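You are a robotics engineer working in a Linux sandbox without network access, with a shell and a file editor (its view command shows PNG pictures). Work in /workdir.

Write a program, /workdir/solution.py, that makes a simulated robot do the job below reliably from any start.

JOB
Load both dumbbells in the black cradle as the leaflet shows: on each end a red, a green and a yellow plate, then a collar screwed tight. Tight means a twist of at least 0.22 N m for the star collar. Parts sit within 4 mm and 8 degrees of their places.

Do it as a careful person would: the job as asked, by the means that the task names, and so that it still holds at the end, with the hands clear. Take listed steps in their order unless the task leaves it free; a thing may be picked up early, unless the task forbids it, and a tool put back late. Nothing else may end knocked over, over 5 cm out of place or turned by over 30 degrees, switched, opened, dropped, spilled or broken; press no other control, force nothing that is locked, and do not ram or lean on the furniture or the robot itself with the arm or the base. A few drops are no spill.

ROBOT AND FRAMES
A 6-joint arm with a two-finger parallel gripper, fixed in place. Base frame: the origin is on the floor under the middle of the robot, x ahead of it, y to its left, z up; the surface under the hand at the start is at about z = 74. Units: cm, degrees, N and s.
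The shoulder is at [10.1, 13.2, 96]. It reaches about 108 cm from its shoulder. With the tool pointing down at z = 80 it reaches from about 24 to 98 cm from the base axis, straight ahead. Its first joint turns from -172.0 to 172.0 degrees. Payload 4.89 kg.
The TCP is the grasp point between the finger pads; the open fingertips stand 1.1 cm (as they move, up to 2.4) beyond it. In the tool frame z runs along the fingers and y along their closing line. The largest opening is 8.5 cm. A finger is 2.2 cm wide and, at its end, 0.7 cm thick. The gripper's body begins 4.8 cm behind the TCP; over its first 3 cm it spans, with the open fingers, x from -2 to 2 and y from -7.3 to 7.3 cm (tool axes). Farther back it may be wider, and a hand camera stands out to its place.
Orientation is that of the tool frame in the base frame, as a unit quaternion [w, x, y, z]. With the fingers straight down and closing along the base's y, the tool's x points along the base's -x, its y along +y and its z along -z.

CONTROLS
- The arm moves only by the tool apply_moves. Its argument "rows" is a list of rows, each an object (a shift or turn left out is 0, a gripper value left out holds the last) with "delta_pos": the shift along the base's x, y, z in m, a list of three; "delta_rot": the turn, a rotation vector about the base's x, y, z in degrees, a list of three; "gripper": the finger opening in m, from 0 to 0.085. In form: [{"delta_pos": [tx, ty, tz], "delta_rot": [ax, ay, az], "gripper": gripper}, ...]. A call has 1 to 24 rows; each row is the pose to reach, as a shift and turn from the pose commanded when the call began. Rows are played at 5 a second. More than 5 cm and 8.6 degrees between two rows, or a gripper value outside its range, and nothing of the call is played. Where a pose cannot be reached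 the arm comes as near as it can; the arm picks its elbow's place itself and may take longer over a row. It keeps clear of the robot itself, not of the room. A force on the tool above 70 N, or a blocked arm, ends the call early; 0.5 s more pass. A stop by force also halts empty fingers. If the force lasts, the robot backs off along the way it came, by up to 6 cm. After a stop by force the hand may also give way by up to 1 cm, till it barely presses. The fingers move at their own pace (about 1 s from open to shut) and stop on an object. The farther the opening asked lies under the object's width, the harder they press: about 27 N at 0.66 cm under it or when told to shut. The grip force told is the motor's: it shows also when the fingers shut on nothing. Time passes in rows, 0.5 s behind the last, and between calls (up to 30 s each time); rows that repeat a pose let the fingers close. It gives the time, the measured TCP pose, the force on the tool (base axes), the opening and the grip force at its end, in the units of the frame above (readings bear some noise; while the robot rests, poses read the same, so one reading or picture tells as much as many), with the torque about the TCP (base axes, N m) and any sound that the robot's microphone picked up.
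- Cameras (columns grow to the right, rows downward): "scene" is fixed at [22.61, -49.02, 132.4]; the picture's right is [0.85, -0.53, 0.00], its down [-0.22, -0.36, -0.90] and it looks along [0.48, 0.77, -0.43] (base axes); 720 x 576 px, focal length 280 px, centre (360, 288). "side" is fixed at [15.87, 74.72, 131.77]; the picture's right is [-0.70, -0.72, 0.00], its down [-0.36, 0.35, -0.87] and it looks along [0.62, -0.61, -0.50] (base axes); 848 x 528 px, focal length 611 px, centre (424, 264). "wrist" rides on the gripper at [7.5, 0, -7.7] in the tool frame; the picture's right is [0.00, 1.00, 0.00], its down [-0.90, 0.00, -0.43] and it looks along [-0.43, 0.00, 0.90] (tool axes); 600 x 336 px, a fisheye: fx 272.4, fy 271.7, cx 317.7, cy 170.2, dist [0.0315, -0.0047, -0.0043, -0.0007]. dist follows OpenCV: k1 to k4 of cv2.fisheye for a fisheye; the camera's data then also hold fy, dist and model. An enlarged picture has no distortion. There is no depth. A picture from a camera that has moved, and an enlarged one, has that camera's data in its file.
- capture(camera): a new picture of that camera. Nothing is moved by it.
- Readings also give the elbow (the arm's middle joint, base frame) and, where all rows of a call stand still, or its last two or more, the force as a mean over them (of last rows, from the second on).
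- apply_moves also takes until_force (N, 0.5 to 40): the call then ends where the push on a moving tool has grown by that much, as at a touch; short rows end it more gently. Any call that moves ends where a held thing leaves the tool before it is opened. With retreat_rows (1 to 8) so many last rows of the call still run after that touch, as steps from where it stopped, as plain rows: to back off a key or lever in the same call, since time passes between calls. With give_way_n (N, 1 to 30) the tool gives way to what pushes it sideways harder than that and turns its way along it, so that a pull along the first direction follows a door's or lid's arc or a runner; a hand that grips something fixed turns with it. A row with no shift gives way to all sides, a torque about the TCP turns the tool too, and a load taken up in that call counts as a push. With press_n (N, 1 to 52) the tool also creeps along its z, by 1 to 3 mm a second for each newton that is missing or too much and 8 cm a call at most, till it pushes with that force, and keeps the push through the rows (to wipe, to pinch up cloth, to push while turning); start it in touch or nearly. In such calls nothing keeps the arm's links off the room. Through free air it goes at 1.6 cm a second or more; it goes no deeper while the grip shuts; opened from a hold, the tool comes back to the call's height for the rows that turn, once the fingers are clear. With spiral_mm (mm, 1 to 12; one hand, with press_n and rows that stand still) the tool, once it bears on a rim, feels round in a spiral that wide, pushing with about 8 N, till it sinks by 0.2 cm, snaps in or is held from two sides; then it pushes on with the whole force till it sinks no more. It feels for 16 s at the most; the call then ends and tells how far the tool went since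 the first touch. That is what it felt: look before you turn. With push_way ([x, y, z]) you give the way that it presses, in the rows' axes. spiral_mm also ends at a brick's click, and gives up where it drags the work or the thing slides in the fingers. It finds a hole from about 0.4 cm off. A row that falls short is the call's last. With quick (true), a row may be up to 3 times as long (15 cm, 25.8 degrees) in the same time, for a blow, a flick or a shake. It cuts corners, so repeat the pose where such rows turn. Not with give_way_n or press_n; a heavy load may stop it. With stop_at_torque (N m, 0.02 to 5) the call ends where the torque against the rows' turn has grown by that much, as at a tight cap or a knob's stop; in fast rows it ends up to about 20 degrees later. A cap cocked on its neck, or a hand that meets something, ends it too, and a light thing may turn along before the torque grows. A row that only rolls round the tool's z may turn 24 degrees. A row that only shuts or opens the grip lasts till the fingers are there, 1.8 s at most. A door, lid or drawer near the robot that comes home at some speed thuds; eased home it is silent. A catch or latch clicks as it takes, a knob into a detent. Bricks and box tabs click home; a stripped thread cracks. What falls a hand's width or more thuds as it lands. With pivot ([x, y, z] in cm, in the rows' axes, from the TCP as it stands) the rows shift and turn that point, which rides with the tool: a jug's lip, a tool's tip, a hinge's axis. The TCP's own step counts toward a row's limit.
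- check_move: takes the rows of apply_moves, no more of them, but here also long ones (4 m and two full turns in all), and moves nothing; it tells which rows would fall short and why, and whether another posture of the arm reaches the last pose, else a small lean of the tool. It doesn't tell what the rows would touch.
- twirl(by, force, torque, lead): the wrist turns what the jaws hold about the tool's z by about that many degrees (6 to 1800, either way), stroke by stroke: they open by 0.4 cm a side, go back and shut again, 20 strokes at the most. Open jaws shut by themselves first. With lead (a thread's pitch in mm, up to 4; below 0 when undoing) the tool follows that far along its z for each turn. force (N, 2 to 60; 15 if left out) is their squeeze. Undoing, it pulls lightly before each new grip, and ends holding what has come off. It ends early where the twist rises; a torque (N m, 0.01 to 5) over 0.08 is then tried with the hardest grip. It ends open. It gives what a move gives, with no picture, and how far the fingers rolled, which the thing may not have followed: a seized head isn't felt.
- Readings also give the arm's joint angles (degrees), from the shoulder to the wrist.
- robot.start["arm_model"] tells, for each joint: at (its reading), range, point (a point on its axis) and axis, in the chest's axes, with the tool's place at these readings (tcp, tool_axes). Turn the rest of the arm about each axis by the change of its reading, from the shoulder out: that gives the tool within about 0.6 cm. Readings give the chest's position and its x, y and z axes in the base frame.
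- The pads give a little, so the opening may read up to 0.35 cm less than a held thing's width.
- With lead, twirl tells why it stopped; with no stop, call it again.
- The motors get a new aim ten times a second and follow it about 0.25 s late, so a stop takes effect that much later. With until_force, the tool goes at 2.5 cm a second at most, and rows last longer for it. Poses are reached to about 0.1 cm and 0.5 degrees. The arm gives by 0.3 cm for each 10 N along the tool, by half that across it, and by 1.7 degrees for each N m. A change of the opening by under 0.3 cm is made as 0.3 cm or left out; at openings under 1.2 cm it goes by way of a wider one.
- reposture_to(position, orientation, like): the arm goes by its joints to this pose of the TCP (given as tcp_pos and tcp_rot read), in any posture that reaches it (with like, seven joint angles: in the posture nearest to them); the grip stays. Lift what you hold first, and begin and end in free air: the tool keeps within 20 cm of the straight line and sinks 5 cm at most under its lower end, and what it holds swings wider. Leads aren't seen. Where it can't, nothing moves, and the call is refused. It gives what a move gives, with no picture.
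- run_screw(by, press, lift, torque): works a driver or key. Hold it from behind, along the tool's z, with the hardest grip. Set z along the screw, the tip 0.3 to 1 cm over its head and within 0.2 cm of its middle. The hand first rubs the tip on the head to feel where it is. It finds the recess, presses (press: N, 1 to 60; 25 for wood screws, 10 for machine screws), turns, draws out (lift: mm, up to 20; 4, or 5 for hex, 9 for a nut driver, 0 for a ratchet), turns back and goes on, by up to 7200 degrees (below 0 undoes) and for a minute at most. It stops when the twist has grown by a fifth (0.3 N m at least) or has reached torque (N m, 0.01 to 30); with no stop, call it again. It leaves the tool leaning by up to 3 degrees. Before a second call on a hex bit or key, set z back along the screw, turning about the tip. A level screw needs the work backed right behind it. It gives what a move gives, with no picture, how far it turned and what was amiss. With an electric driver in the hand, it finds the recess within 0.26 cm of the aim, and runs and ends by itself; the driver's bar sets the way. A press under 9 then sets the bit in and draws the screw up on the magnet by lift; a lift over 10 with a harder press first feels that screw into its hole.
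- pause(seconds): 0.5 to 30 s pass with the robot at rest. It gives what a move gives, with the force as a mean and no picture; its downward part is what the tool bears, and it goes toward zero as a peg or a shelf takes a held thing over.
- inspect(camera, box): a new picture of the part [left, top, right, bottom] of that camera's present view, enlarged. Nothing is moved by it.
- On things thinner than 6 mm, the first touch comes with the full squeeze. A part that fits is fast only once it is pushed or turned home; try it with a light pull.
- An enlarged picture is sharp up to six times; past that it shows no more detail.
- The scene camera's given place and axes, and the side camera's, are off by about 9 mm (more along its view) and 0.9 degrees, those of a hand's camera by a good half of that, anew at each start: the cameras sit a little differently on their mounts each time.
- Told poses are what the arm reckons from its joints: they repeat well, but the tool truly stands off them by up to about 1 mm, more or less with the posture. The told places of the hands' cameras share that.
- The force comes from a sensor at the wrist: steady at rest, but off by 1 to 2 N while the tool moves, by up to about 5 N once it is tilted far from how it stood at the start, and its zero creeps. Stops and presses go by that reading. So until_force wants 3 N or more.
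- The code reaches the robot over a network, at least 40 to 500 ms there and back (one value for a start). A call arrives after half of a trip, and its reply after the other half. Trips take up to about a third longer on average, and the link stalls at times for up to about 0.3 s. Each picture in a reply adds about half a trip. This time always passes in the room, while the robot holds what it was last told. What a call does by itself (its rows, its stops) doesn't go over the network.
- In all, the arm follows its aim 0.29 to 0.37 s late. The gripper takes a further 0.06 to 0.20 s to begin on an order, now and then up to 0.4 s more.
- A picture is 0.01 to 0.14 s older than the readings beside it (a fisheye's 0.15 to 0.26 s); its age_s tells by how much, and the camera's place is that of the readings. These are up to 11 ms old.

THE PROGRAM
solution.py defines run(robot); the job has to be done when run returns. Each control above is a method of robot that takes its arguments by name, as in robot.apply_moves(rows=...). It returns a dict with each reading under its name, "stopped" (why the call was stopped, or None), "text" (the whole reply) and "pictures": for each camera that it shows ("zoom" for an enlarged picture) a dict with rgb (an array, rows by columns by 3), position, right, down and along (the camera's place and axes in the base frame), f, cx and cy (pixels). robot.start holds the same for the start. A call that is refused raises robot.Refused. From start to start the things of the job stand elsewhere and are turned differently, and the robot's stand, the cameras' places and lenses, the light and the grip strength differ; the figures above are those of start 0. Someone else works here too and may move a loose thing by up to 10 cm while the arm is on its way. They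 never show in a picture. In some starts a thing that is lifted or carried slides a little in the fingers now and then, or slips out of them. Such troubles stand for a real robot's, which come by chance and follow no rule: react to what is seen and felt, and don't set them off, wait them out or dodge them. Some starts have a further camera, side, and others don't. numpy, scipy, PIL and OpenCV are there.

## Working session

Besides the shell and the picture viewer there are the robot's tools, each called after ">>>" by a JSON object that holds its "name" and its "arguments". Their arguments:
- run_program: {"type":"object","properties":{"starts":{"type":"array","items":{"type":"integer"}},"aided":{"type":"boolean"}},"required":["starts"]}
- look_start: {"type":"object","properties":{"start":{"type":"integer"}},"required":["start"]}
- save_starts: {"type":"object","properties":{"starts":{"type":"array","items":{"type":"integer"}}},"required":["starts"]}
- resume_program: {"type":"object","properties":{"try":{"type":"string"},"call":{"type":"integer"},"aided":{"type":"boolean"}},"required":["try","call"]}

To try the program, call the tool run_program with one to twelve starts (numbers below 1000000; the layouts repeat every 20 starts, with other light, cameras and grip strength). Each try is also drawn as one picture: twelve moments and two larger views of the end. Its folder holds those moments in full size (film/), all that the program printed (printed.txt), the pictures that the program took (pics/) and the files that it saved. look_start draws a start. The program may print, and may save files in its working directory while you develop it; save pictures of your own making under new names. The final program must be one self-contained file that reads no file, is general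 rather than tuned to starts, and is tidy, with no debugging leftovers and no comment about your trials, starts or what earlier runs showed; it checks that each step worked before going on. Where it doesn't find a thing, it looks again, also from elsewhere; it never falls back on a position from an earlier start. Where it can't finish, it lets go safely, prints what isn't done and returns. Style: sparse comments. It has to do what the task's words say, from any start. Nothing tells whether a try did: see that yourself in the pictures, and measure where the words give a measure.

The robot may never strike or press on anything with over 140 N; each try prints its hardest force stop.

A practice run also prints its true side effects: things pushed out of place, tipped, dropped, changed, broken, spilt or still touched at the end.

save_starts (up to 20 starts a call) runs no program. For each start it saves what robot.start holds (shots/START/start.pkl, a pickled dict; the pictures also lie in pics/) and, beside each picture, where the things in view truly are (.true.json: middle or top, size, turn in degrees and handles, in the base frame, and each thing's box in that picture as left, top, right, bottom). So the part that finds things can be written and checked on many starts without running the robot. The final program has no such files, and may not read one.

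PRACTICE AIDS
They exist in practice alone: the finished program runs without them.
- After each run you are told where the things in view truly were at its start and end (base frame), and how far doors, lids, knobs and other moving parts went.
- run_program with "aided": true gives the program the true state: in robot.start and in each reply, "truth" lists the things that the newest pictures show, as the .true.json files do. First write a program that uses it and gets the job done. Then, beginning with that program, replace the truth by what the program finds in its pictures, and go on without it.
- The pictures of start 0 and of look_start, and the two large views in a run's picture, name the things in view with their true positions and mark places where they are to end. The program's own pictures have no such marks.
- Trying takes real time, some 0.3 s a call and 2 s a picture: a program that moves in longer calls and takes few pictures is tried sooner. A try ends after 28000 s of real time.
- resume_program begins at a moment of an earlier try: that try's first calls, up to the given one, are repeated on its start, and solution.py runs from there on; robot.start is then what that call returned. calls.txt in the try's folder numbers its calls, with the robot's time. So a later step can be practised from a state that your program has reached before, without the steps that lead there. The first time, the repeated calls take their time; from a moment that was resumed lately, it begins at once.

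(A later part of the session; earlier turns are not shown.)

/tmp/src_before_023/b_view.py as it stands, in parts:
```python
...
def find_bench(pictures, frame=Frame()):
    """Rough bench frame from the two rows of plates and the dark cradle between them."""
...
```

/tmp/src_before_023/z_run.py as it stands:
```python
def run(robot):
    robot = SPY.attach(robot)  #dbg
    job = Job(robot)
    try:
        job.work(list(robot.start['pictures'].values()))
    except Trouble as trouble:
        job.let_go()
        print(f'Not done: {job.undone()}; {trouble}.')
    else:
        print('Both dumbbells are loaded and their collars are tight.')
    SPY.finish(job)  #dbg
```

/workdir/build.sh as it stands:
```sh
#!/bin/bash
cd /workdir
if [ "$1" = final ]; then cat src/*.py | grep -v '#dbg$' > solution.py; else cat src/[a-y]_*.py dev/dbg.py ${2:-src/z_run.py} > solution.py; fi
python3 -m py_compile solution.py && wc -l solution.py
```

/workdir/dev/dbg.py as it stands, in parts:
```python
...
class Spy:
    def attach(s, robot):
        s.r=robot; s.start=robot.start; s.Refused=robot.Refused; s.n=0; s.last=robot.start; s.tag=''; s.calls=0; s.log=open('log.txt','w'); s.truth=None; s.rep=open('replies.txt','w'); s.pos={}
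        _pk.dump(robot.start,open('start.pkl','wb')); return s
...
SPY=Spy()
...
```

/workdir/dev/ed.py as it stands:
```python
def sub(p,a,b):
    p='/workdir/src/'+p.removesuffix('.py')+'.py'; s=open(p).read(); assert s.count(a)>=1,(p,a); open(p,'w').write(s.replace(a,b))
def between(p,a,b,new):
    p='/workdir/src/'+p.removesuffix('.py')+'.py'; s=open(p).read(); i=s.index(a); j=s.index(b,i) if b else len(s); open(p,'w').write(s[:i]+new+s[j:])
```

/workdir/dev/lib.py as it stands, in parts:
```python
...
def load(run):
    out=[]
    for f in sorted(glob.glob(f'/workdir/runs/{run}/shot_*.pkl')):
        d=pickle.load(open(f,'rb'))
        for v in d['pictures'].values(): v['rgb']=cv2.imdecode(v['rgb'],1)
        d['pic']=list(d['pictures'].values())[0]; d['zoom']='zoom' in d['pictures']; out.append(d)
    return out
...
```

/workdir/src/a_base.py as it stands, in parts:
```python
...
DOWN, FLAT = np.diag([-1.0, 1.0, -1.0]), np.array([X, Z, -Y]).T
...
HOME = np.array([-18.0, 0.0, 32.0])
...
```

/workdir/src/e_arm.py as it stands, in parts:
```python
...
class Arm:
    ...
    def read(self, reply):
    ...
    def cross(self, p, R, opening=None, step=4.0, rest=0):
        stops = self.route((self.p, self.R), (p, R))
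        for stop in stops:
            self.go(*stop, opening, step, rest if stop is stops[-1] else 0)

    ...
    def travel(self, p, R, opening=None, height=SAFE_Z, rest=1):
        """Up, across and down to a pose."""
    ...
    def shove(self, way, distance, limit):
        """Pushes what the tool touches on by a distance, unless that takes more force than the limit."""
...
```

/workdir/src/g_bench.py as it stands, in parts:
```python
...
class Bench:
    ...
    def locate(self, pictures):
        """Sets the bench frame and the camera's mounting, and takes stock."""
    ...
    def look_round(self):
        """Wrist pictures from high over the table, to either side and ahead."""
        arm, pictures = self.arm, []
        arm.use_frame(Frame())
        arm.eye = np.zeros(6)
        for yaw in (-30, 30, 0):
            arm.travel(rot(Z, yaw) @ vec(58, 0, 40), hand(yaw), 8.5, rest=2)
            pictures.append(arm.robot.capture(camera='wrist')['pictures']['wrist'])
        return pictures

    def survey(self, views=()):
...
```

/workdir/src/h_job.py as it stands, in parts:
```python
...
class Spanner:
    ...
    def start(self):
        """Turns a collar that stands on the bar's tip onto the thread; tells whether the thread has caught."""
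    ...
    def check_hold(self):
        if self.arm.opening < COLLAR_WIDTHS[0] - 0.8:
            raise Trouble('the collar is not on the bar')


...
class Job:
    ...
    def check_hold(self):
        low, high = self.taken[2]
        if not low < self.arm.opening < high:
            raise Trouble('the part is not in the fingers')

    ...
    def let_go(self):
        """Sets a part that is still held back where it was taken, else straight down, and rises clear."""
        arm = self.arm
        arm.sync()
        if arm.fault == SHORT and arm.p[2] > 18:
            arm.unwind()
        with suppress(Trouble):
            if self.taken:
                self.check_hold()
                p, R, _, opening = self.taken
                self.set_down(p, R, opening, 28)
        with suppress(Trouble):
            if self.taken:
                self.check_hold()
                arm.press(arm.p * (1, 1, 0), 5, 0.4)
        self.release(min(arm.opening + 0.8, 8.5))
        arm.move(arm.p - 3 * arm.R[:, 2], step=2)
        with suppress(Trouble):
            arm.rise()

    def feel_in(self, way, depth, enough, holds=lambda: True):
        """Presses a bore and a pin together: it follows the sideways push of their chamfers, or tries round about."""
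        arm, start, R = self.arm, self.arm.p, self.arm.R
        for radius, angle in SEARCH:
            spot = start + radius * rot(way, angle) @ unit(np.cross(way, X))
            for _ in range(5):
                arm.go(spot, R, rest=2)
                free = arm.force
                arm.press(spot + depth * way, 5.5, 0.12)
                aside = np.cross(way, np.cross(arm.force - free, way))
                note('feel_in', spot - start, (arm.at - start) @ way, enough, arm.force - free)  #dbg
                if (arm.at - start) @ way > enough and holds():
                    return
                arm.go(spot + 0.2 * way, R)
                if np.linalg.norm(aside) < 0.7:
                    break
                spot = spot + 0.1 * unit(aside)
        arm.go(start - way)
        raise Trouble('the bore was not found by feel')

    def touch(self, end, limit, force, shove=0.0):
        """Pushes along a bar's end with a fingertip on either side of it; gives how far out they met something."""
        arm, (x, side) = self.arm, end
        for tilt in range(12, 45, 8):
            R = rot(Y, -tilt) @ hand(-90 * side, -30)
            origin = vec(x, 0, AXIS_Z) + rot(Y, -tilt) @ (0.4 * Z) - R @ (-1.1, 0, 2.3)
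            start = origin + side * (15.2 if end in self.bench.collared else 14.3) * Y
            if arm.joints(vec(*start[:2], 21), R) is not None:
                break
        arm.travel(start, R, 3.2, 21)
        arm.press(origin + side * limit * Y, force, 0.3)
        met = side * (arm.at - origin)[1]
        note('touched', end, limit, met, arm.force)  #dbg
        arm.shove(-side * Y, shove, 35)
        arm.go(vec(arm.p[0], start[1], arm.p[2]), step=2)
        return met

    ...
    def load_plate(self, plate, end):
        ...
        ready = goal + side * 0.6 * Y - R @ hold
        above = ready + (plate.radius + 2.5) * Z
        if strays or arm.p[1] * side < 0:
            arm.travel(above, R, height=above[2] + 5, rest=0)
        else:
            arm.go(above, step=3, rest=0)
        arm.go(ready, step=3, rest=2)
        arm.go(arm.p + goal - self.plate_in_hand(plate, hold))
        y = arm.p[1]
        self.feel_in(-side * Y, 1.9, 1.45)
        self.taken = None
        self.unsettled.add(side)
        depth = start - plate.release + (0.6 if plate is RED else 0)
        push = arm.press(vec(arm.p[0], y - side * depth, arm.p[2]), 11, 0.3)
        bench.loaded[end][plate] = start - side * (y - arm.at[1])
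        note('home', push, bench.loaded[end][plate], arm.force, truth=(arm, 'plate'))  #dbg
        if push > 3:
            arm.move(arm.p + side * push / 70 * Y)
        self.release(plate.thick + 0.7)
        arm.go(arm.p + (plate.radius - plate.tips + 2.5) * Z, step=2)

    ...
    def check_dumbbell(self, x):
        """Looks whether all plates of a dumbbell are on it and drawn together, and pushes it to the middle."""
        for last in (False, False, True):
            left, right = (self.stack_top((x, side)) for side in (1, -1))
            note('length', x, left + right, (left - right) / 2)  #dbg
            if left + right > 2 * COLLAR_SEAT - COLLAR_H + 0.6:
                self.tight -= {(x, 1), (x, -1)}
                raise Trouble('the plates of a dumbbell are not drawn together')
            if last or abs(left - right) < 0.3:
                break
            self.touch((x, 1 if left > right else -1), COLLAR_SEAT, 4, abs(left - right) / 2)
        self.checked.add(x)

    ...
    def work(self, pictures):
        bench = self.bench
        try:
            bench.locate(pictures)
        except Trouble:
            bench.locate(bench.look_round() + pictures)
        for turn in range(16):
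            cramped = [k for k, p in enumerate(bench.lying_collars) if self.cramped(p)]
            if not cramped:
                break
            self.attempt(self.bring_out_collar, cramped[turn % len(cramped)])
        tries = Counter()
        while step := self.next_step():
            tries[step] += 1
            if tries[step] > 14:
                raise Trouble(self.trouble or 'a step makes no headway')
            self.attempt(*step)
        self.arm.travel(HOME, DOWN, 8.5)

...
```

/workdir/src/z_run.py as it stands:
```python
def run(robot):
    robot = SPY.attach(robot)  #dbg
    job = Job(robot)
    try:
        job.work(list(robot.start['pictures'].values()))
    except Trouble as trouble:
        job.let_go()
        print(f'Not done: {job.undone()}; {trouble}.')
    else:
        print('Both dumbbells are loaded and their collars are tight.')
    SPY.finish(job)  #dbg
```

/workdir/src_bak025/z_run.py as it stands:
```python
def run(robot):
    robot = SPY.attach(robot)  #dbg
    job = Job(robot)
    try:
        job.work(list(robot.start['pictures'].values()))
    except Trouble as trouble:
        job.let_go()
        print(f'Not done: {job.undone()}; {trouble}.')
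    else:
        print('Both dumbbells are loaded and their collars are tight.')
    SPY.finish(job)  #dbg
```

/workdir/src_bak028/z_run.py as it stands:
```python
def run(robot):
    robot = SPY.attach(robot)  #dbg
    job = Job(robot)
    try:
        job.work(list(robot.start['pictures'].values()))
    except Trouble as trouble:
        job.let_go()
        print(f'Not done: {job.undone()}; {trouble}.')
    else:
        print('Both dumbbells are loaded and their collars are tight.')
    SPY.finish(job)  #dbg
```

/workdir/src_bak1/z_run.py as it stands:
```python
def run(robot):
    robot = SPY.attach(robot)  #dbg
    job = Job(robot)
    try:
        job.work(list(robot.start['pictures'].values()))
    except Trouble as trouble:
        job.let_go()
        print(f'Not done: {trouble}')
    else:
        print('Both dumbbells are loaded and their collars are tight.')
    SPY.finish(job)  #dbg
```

```bash
cd /workdir && python3 - <<'E'
exec(open('/workdir/dev/ed.py').read())
sub('h_job',"""                aside = np.cross(way, np.cross(arm.force - free, way))
""","""                if self.taken:
                    self.check_hold()
                aside = np.cross(way, np.cross(arm.force - free, way))
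""")
sub('h_job',"""        y = arm.p[1]
        self.feel_in(-side * Y, 1.9, 1.45)
        self.taken = None
        self.unsettled.add(side)
""","""        y = arm.p[1]
        self.unsettled.add(side)
        self.feel_in(-side * Y, 1.9, 1.45)
        self.taken = None
""")
sub('h_job',"arm.shove(-side * Y, shove, 35)","arm.shove(-side * Y, shove, 19)")
sub('h_job',"and pushes it to the middle.","and eases it toward the middle.")
E
cat > dev/ex18.py <<'E'
def run(robot):
    robot = SPY.attach(robot)
    job = Job(robot)
    bench = job.bench
    pics = bench.look_round()
    s, f = find_bench(pics)
    s2, f2 = find_bench(pics + list(robot.start['pictures'].values()))
    s3, f3 = find_bench(list(robot.start['pictures'].values()))
    print('round', s, f.origin, f.yaw, '| both', s2, f2.origin, f2.yaw, '| start', s3, f3.origin, f3.yaw)
    try:
        bench.locate(pics)
        print(job.arm.frame.origin, job.arm.frame.yaw, len(bench.racked), len(bench.lying_bars), len(bench.lying_collars))
        job.arm.travel(HOME, DOWN, 8.5)
        pics = bench.look_round()
        print('again', find_bench(pics)[0])
    except Trouble as t:
        print('trouble', t)
E
./build.sh dbg dev/ex18.py
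```

```text
2071 solution.py
```

>>> {"name": "run_program", "arguments": {"starts": [3,10,17], "aided": true}}

```text
start 3: the program ran to its end; ended at 86 s after 39 calls; force stops 0; side effects: none; picture: runs/035_start3/film.png
truly, at the start (base frame, cm): dumbbell bar middle [57.7, 27.5, 76.1], turned -177.0 degrees; large red plate middle [76.5, 34.1, 80.3], turned 0.0 degrees; medium green plate middle [76.5, 38.5, 79.6], turned 0.0 degrees; small yellow plate middle [76.5, 29.7, 78.6], turned 0.0 degrees; large red plate middle [76.5, 16.5, 80.3], turned 0.0 degrees; medium green plate middle [76.5, 25.3, 79.6], turned 0.0 degrees; small yellow plate middle [76.5, 20.9, 78.6], turned 0.0 degrees; dumbbell bar middle [55.4, -34.8, 76.1], turned 113.0 degrees; large red plate middle [76.5, -31.3, 80.3], turned 0.0 degrees; medium green plate middle [76.5, -26.9, 79.6], turned 0.0 degrees; small yellow plate middle [76.5, -22.5, 78.6], turned 0.0 degrees; large red plate middle [76.5, -35.7, 80.3], turned 0.0 degrees; medium green plate middle [76.5, -40.1, 79.6], turned 0.0 degrees; small yellow plate middle [76.5, -44.5, 78.6], turned 0.0 degrees; star collar middle [76.0, -14.8, 74.9], turned -154.0 degrees; star collar middle [65.7, 31.3, 74.9], turned 15.0 degrees
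truly, at the end (base frame, cm): dumbbell bar middle [57.7, 27.5, 76.1], turned -177.0 degrees; large red plate middle [76.5, 34.1, 80.3], turned 0.0 degrees; medium green plate middle [76.5, 38.5, 79.6], turned 0.0 degrees; small yellow plate middle [76.5, 29.7, 78.6], turned 0.0 degrees; large red plate middle [76.5, 16.5, 80.3], turned 0.0 degrees; medium green plate middle [76.5, 25.3, 79.6], turned 0.0 degrees; small yellow plate middle [76.5, 20.9, 78.6], turned 0.0 degrees; dumbbell bar middle [55.4, -34.8, 76.1], turned 113.0 degrees; large red plate middle [76.5, -31.3, 80.3], turned 0.0 degrees; medium green plate middle [76.5, -26.9, 79.6], turned 0.0 degrees; small yellow plate middle [76.5, -22.5, 78.6], turned 0.0 degrees; large red plate middle [76.5, -35.7, 80.3], turned 0.0 degrees; medium green plate middle [76.5, -40.1, 79.6], turned 0.0 degrees; small yellow plate middle [76.5, -44.5, 78.6], turned 0.0 degrees; star collar middle [76.0, -14.8, 74.9], turned -154.0 degrees; star collar middle [65.7, 31.3, 74.9], turned 15.0 degrees
round 0.03676561638712883 [69. -4. 74.] 0.0 | both 0.04590399190783501 [68. -4. 74.] 0.0 | start 0.057131748646497726 [68. -4. 74.] 0.0
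[68.88708355 -3.02074445 74.02017443] -0.07750571164920847 12 2 4
again 0.03781180456280708

start 10: the program ran to its end; ended at 13 s after 6 calls; force stops 0; side effects: none; picture: runs/035_start10/film.png
truly, at the start (base frame, cm): dumbbell bar middle [63.7, -29.7, 76.1], turned 131.0 degrees; large red plate middle [81.8, -33.5, 80.3], turned 0.0 degrees; medium green plate middle [84.9, -30.4, 79.6], turned 0.0 degrees; small yellow plate middle [78.6, -36.6, 78.6], turned 0.0 degrees; large red plate middle [69.3, -45.9, 80.3], turned 0.0 degrees; medium green plate middle [75.5, -39.7, 79.6], turned 0.0 degrees; small yellow plate middle [72.4, -42.8, 78.6], turned 0.0 degrees; dumbbell bar middle [24.4, -69.7, 76.1], turned 65.0 degrees; large red plate middle [35.5, -79.7, 80.3], turned 0.0 degrees; medium green plate middle [38.6, -76.6, 79.6], turned 0.0 degrees; small yellow plate middle [41.7, -73.5, 78.6], turned 0.0 degrees; large red plate middle [32.4, -82.9, 80.3], turned 0.0 degrees; medium green plate middle [29.3, -86.0, 79.6], turned 0.0 degrees; small yellow plate middle [26.2, -89.1, 78.6], turned 0.0 degrees; star collar middle [34.5, -52.9, 74.9], turned -91.0 degrees; star collar middle [69.7, -58.4, 74.9], turned -107.0 degrees
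truly, at the end (base frame, cm): dumbbell bar middle [63.7, -29.7, 76.1], turned 131.0 degrees; large red plate middle [81.8, -33.5, 80.3], turned 0.0 degrees; medium green plate middle [84.9, -30.4, 79.6], turned 0.0 degrees; small yellow plate middle [78.6, -36.6, 78.6], turned 0.0 degrees; large red plate middle [69.3, -45.9, 80.3], turned 0.0 degrees; medium green plate middle [75.5, -39.7, 79.6], turned 0.0 degrees; small yellow plate middle [72.4, -42.8, 78.6], turned 0.0 degrees; dumbbell bar middle [24.4, -69.7, 76.1], turned 65.0 degrees; large red plate middle [35.5, -79.7, 80.3], turned 0.0 degrees; medium green plate middle [38.6, -76.6, 79.6], turned 0.0 degrees; small yellow plate middle [41.7, -73.5, 78.6], turned 0.0 degrees; large red plate middle [32.4, -82.9, 80.3], turned 0.0 degrees; medium green plate middle [29.3, -86.0, 79.6], turned 0.0 degrees; small yellow plate middle [26.2, -89.1, 78.6], turned 0.0 degrees; star collar middle [34.5, -52.9, 74.9], turned -91.0 degrees; star collar middle [69.7, -58.4, 74.9], turned -107.0 degrees
round 0.003731351112946868 [ 51. -54.  74.] -42.5 | both 0.010087709873914719 [ 51. -54.  74.] -45.0 | start 0.023552900180220604 [ 50. -54.  74.] -45.0
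trouble the cradle and its racks were not seen

start 17: the program ran to its end; ended at 74 s after 39 calls; force stops 0; side effects: none; picture: runs/035_start17/film.png
truly, at the start (base frame, cm): dumbbell bar middle [55.6, 27.3, 76.1], turned 173.0 degrees; large red plate middle [76.5, 39.1, 80.3], turned 0.0 degrees; medium green plate middle [76.5, 43.5, 79.6], turned 0.0 degrees; small yellow plate middle [76.5, 34.7, 78.6], turned 0.0 degrees; large red plate middle [76.5, 21.5, 80.3], turned 0.0 degrees; medium green plate middle [76.5, 30.3, 79.6], turned 0.0 degrees; small yellow plate middle [76.5, 25.9, 78.6], turned 0.0 degrees; dumbbell bar middle [50.1, -18.5, 76.1], turned 90.0 degrees; large red plate middle [76.5, -26.3, 80.3], turned 0.0 degrees; medium green plate middle [76.5, -21.9, 79.6], turned 0.0 degrees; small yellow plate middle [76.5, -17.5, 78.6], turned 0.0 degrees; large red plate middle [76.5, -30.7, 80.3], turned 0.0 degrees; medium green plate middle [76.5, -35.1, 79.6], turned 0.0 degrees; small yellow plate middle [76.5, -39.5, 78.6], turned 0.0 degrees; star collar middle [77.1, -11.1, 74.9], turned -12.0 degrees; star collar middle [51.6, 5.3, 74.9], turned 23.0 degrees
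truly, at the end (base frame, cm): dumbbell bar middle [55.6, 27.3, 76.1], turned 173.0 degrees; large red plate middle [76.5, 39.1, 80.3], turned 0.0 degrees; medium green plate middle [76.5, 43.5, 79.6], turned 0.0 degrees; small yellow plate middle [76.5, 34.7, 78.6], turned 0.0 degrees; large red plate middle [76.5, 21.5, 80.3], turned 0.0 degrees; medium green plate middle [76.5, 30.3, 79.6], turned 0.0 degrees; small yellow plate middle [76.5, 25.9, 78.6], turned 0.0 degrees; dumbbell bar middle [50.1, -18.5, 76.1], turned 90.0 degrees; large red plate middle [76.5, -26.3, 80.3], turned 0.0 degrees; medium green plate middle [76.5, -21.9, 79.6], turned 0.0 degrees; small yellow plate middle [76.5, -17.5, 78.6], turned 0.0 degrees; large red plate middle [76.5, -30.7, 80.3], turned 0.0 degrees; medium green plate middle [76.5, -35.1, 79.6], turned 0.0 degrees; small yellow plate middle [76.5, -39.5, 78.6], turned 0.0 degrees; star collar middle [77.1, -11.1, 74.9], turned -12.0 degrees; star collar middle [51.6, 5.3, 74.9], turned 23.0 degrees
round 0.03692611679434776 [68.  2. 74.] 0.0 | both 0.04243520647287369 [68.  2. 74.] 0.0 | start 0.04924445599317551 [67.  2. 74.] 0.0
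[69.04928234  2.09437327 73.94176288] 0.17311697565885498 12 2 4
again 0.03636251017451286
```

```bash
cd /workdir && cat > /tmp/t.py <<'E'
exec(open('/workdir/dev/lib.py').read())
for run in ('035_start10','035_start3','035_start17'):
    P=[d['pic'] for d in load(run)[:3]]
    for p in P:
        t=time.time(); s,f=find_bench([p]); print(run, round(s,4), None if f is None else (f.origin,f.yaw), round(time.time()-t,1))
E
python3 /tmp/t.py
```

```text
035_start10 0.0501 (array([ 51., -55.,  74.]), np.float64(-42.5)) 1.1
035_start10 0.0 (array([76.,  8., 74.]), np.float64(0.0)) 1.1
035_start10 0.0 (array([ 61., -59.,  74.]), np.float64(-12.5)) 1.1
035_start3 0.0331 (array([68., -4., 74.]), np.float64(0.0)) 1.1
035_start3 0.029 (array([68., -3., 74.]), np.float64(2.5)) 1.1
035_start3 0.0435 (array([69., -3., 74.]), np.float64(0.0)) 1.1
035_start17 0.0157 (array([68.,  1., 74.]), np.float64(0.0)) 1.1
035_start17 0.0424 (array([69.,  2., 74.]), np.float64(2.5)) 1.1
035_start17 0.0604 (array([70.,  2., 74.]), np.float64(0.0)) 1.1
```

```bash
cd /workdir && python3 - <<'E'
exec(open('/workdir/dev/ed.py').read())
sub('g_bench','"""Wrist pictures from high over the table, to either side and ahead."""','"""Looks to either side and ahead from high over the table; gives the picture that shows the bench best."""')
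sub('g_bench',"""['pictures']['wrist'])
        return pictures
""","""['pictures']['wrist'])
        return max(pictures, key=lambda picture: find_bench([picture])[0])
""")
sub('h_job',"bench.locate(bench.look_round() + pictures)","bench.locate([bench.look_round()])")
E
cat > dev/ex18.py <<'E'
def run(robot):
    robot = SPY.attach(robot)
    job = Job(robot)
    bench = job.bench
    try:
        bench.locate([bench.look_round()])
        print(job.arm.frame.origin, job.arm.frame.yaw, len(bench.racked), len(bench.lying_bars), len(bench.lying_collars))
        bench.locate([bench.look_round()])
        print(job.arm.frame.origin, job.arm.frame.yaw, len(bench.racked), len(bench.lying_bars), len(bench.lying_collars))
    except Trouble as t:
        print('trouble', t)
E
./build.sh dbg dev/ex18.py
```

```text
2065 solution.py
```

>>> {"name": "run_program", "arguments": {"starts": [10,5], "aided": true}}

```text
start 10: the program ran to its end; ended at 134 s after 64 calls; force stops 0; side effects: none; picture: runs/036_start10/film.png
truly, at the start (base frame, cm): dumbbell bar middle [63.7, -29.7, 76.1], turned 131.0 degrees; large red plate middle [81.8, -33.5, 80.3], turned 0.0 degrees; medium green plate middle [84.9, -30.4, 79.6], turned 0.0 degrees; small yellow plate middle [78.6, -36.6, 78.6], turned 0.0 degrees; large red plate middle [69.3, -45.9, 80.3], turned 0.0 degrees; medium green plate middle [75.5, -39.7, 79.6], turned 0.0 degrees; small yellow plate middle [72.4, -42.8, 78.6], turned 0.0 degrees; dumbbell bar middle [24.4, -69.7, 76.1], turned 65.0 degrees; large red plate middle [35.5, -79.7, 80.3], turned 0.0 degrees; medium green plate middle [38.6, -76.6, 79.6], turned 0.0 degrees; small yellow plate middle [41.7, -73.5, 78.6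], turned 0.0 degrees; large red plate middle [32.4, -82.9, 80.3], turned 0.0 degrees; medium green plate middle [29.3, -86.0, 79.6], turned 0.0 degrees; small yellow plate middle [26.2, -89.1, 78.6], turned 0.0 degrees; star collar middle [34.5, -52.9, 74.9], turned -91.0 degrees; star collar middle [69.7, -58.4, 74.9], turned -107.0 degrees
truly, at the end (base frame, cm): dumbbell bar middle [63.7, -29.7, 76.1], turned 131.0 degrees; large red plate middle [81.8, -33.5, 80.3], turned 0.0 degrees; medium green plate middle [84.9, -30.4, 79.6], turned 0.0 degrees; small yellow plate middle [78.6, -36.6, 78.6], turned 0.0 degrees; large red plate middle [69.3, -45.9, 80.3], turned 0.0 degrees; medium green plate middle [75.5, -39.7, 79.6], turned 0.0 degrees; small yellow plate middle [72.4, -42.8, 78.6], turned 0.0 degrees; dumbbell bar middle [24.4, -69.7, 76.1], turned 65.0 degrees; large red plate middle [35.5, -79.7, 80.3], turned 0.0 degrees; medium green plate middle [38.6, -76.6, 79.6], turned 0.0 degrees; small yellow plate middle [41.7, -73.5, 78.6], turned 0.0 degrees; large red plate middle [32.4, -82.9, 80.3], turned 0.0 degrees; medium green plate middle [29.3, -86.0, 79.6], turned 0.0 degrees; small yellow plate middle [26.2, -89.1, 78.6], turned 0.0 degrees; star collar middle [34.5, -52.9, 74.9], turned -91.0 degrees; star collar middle [69.7, -58.4, 74.9], turned -107.0 degrees
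[ 50.25285171 -54.64071347  73.87851189] -44.95144090742578 12 2 4
[ 50.27273282 -54.63699603  73.86755694] -44.92619958468441 12 2 4

start 5: the program ran to its end; ended at 140 s after 64 calls; force stops 0; side effects: none; picture: runs/036_start5/film.png
truly, at the start (base frame, cm): dumbbell bar middle [62.5, 31.8, 76.1], turned -176.0 degrees; large red plate middle [81.5, 39.1, 80.3], turned 0.0 degrees; medium green plate middle [81.5, 43.5, 79.6], turned 0.0 degrees; small yellow plate middle [81.5, 34.7, 78.6], turned 0.0 degrees; large red plate middle [81.5, 21.5, 80.3], turned 0.0 degrees; medium green plate middle [81.5, 30.3, 79.6], turned 0.0 degrees; small yellow plate middle [81.5, 25.9, 78.6], turned 0.0 degrees; dumbbell bar middle [54.9, -25.4, 76.1], turned 92.0 degrees; large red plate middle [81.5, -26.3, 80.3], turned 0.0 degrees; medium green plate middle [81.5, -21.9, 79.6], turned 0.0 degrees; small yellow plate middle [81.5, -17.5, 78.6], turned 0.0 degrees; large red plate middle [81.5, -30.7, 80.3], turned 0.0 degrees; medium green plate middle [81.5, -35.1, 79.6], turned 0.0 degrees; small yellow plate middle [81.5, -39.5, 78.6], turned 0.0 degrees; star collar middle [62.7, -11.4, 74.9], turned 175.0 degrees; star collar middle [71.0, 20.9, 74.9], turned -86.0 degrees
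truly, at the end (base frame, cm): dumbbell bar middle [62.5, 31.8, 76.1], turned -176.0 degrees; large red plate middle [81.5, 39.1, 80.3], turned 0.0 degrees; medium green plate middle [81.5, 43.5, 79.6], turned 0.0 degrees; small yellow plate middle [81.5, 34.7, 78.6], turned 0.0 degrees; large red plate middle [81.5, 21.5, 80.3], turned 0.0 degrees; medium green plate middle [81.5, 30.3, 79.6], turned 0.0 degrees; small yellow plate middle [81.5, 25.9, 78.6], turned 0.0 degrees; dumbbell bar middle [54.9, -25.4, 76.1], turned 92.0 degrees; large red plate middle [81.5, -26.3, 80.3], turned 0.0 degrees; medium green plate middle [81.5, -21.9, 79.6], turned 0.0 degrees; small yellow plate middle [81.5, -17.5, 78.6], turned 0.0 degrees; large red plate middle [81.5, -30.7, 80.3], turned 0.0 degrees; medium green plate middle [81.5, -35.1, 79.6], turned 0.0 degrees; small yellow plate middle [81.5, -39.5, 78.6], turned 0.0 degrees; star collar middle [62.7, -11.4, 74.9], turned 175.0 degrees; star collar middle [71.0, 20.9, 74.9], turned -86.0 degrees
[73.99327221  2.00028025 73.92561058] 0.04504640177955105 12 2 4
[73.98638252  1.98762507 73.91364094] -0.026845376659080628 12 2 4
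```

```bash
cd /workdir && cp -r src src_bak036 && ./build.sh
```

```text
2065 solution.py
```

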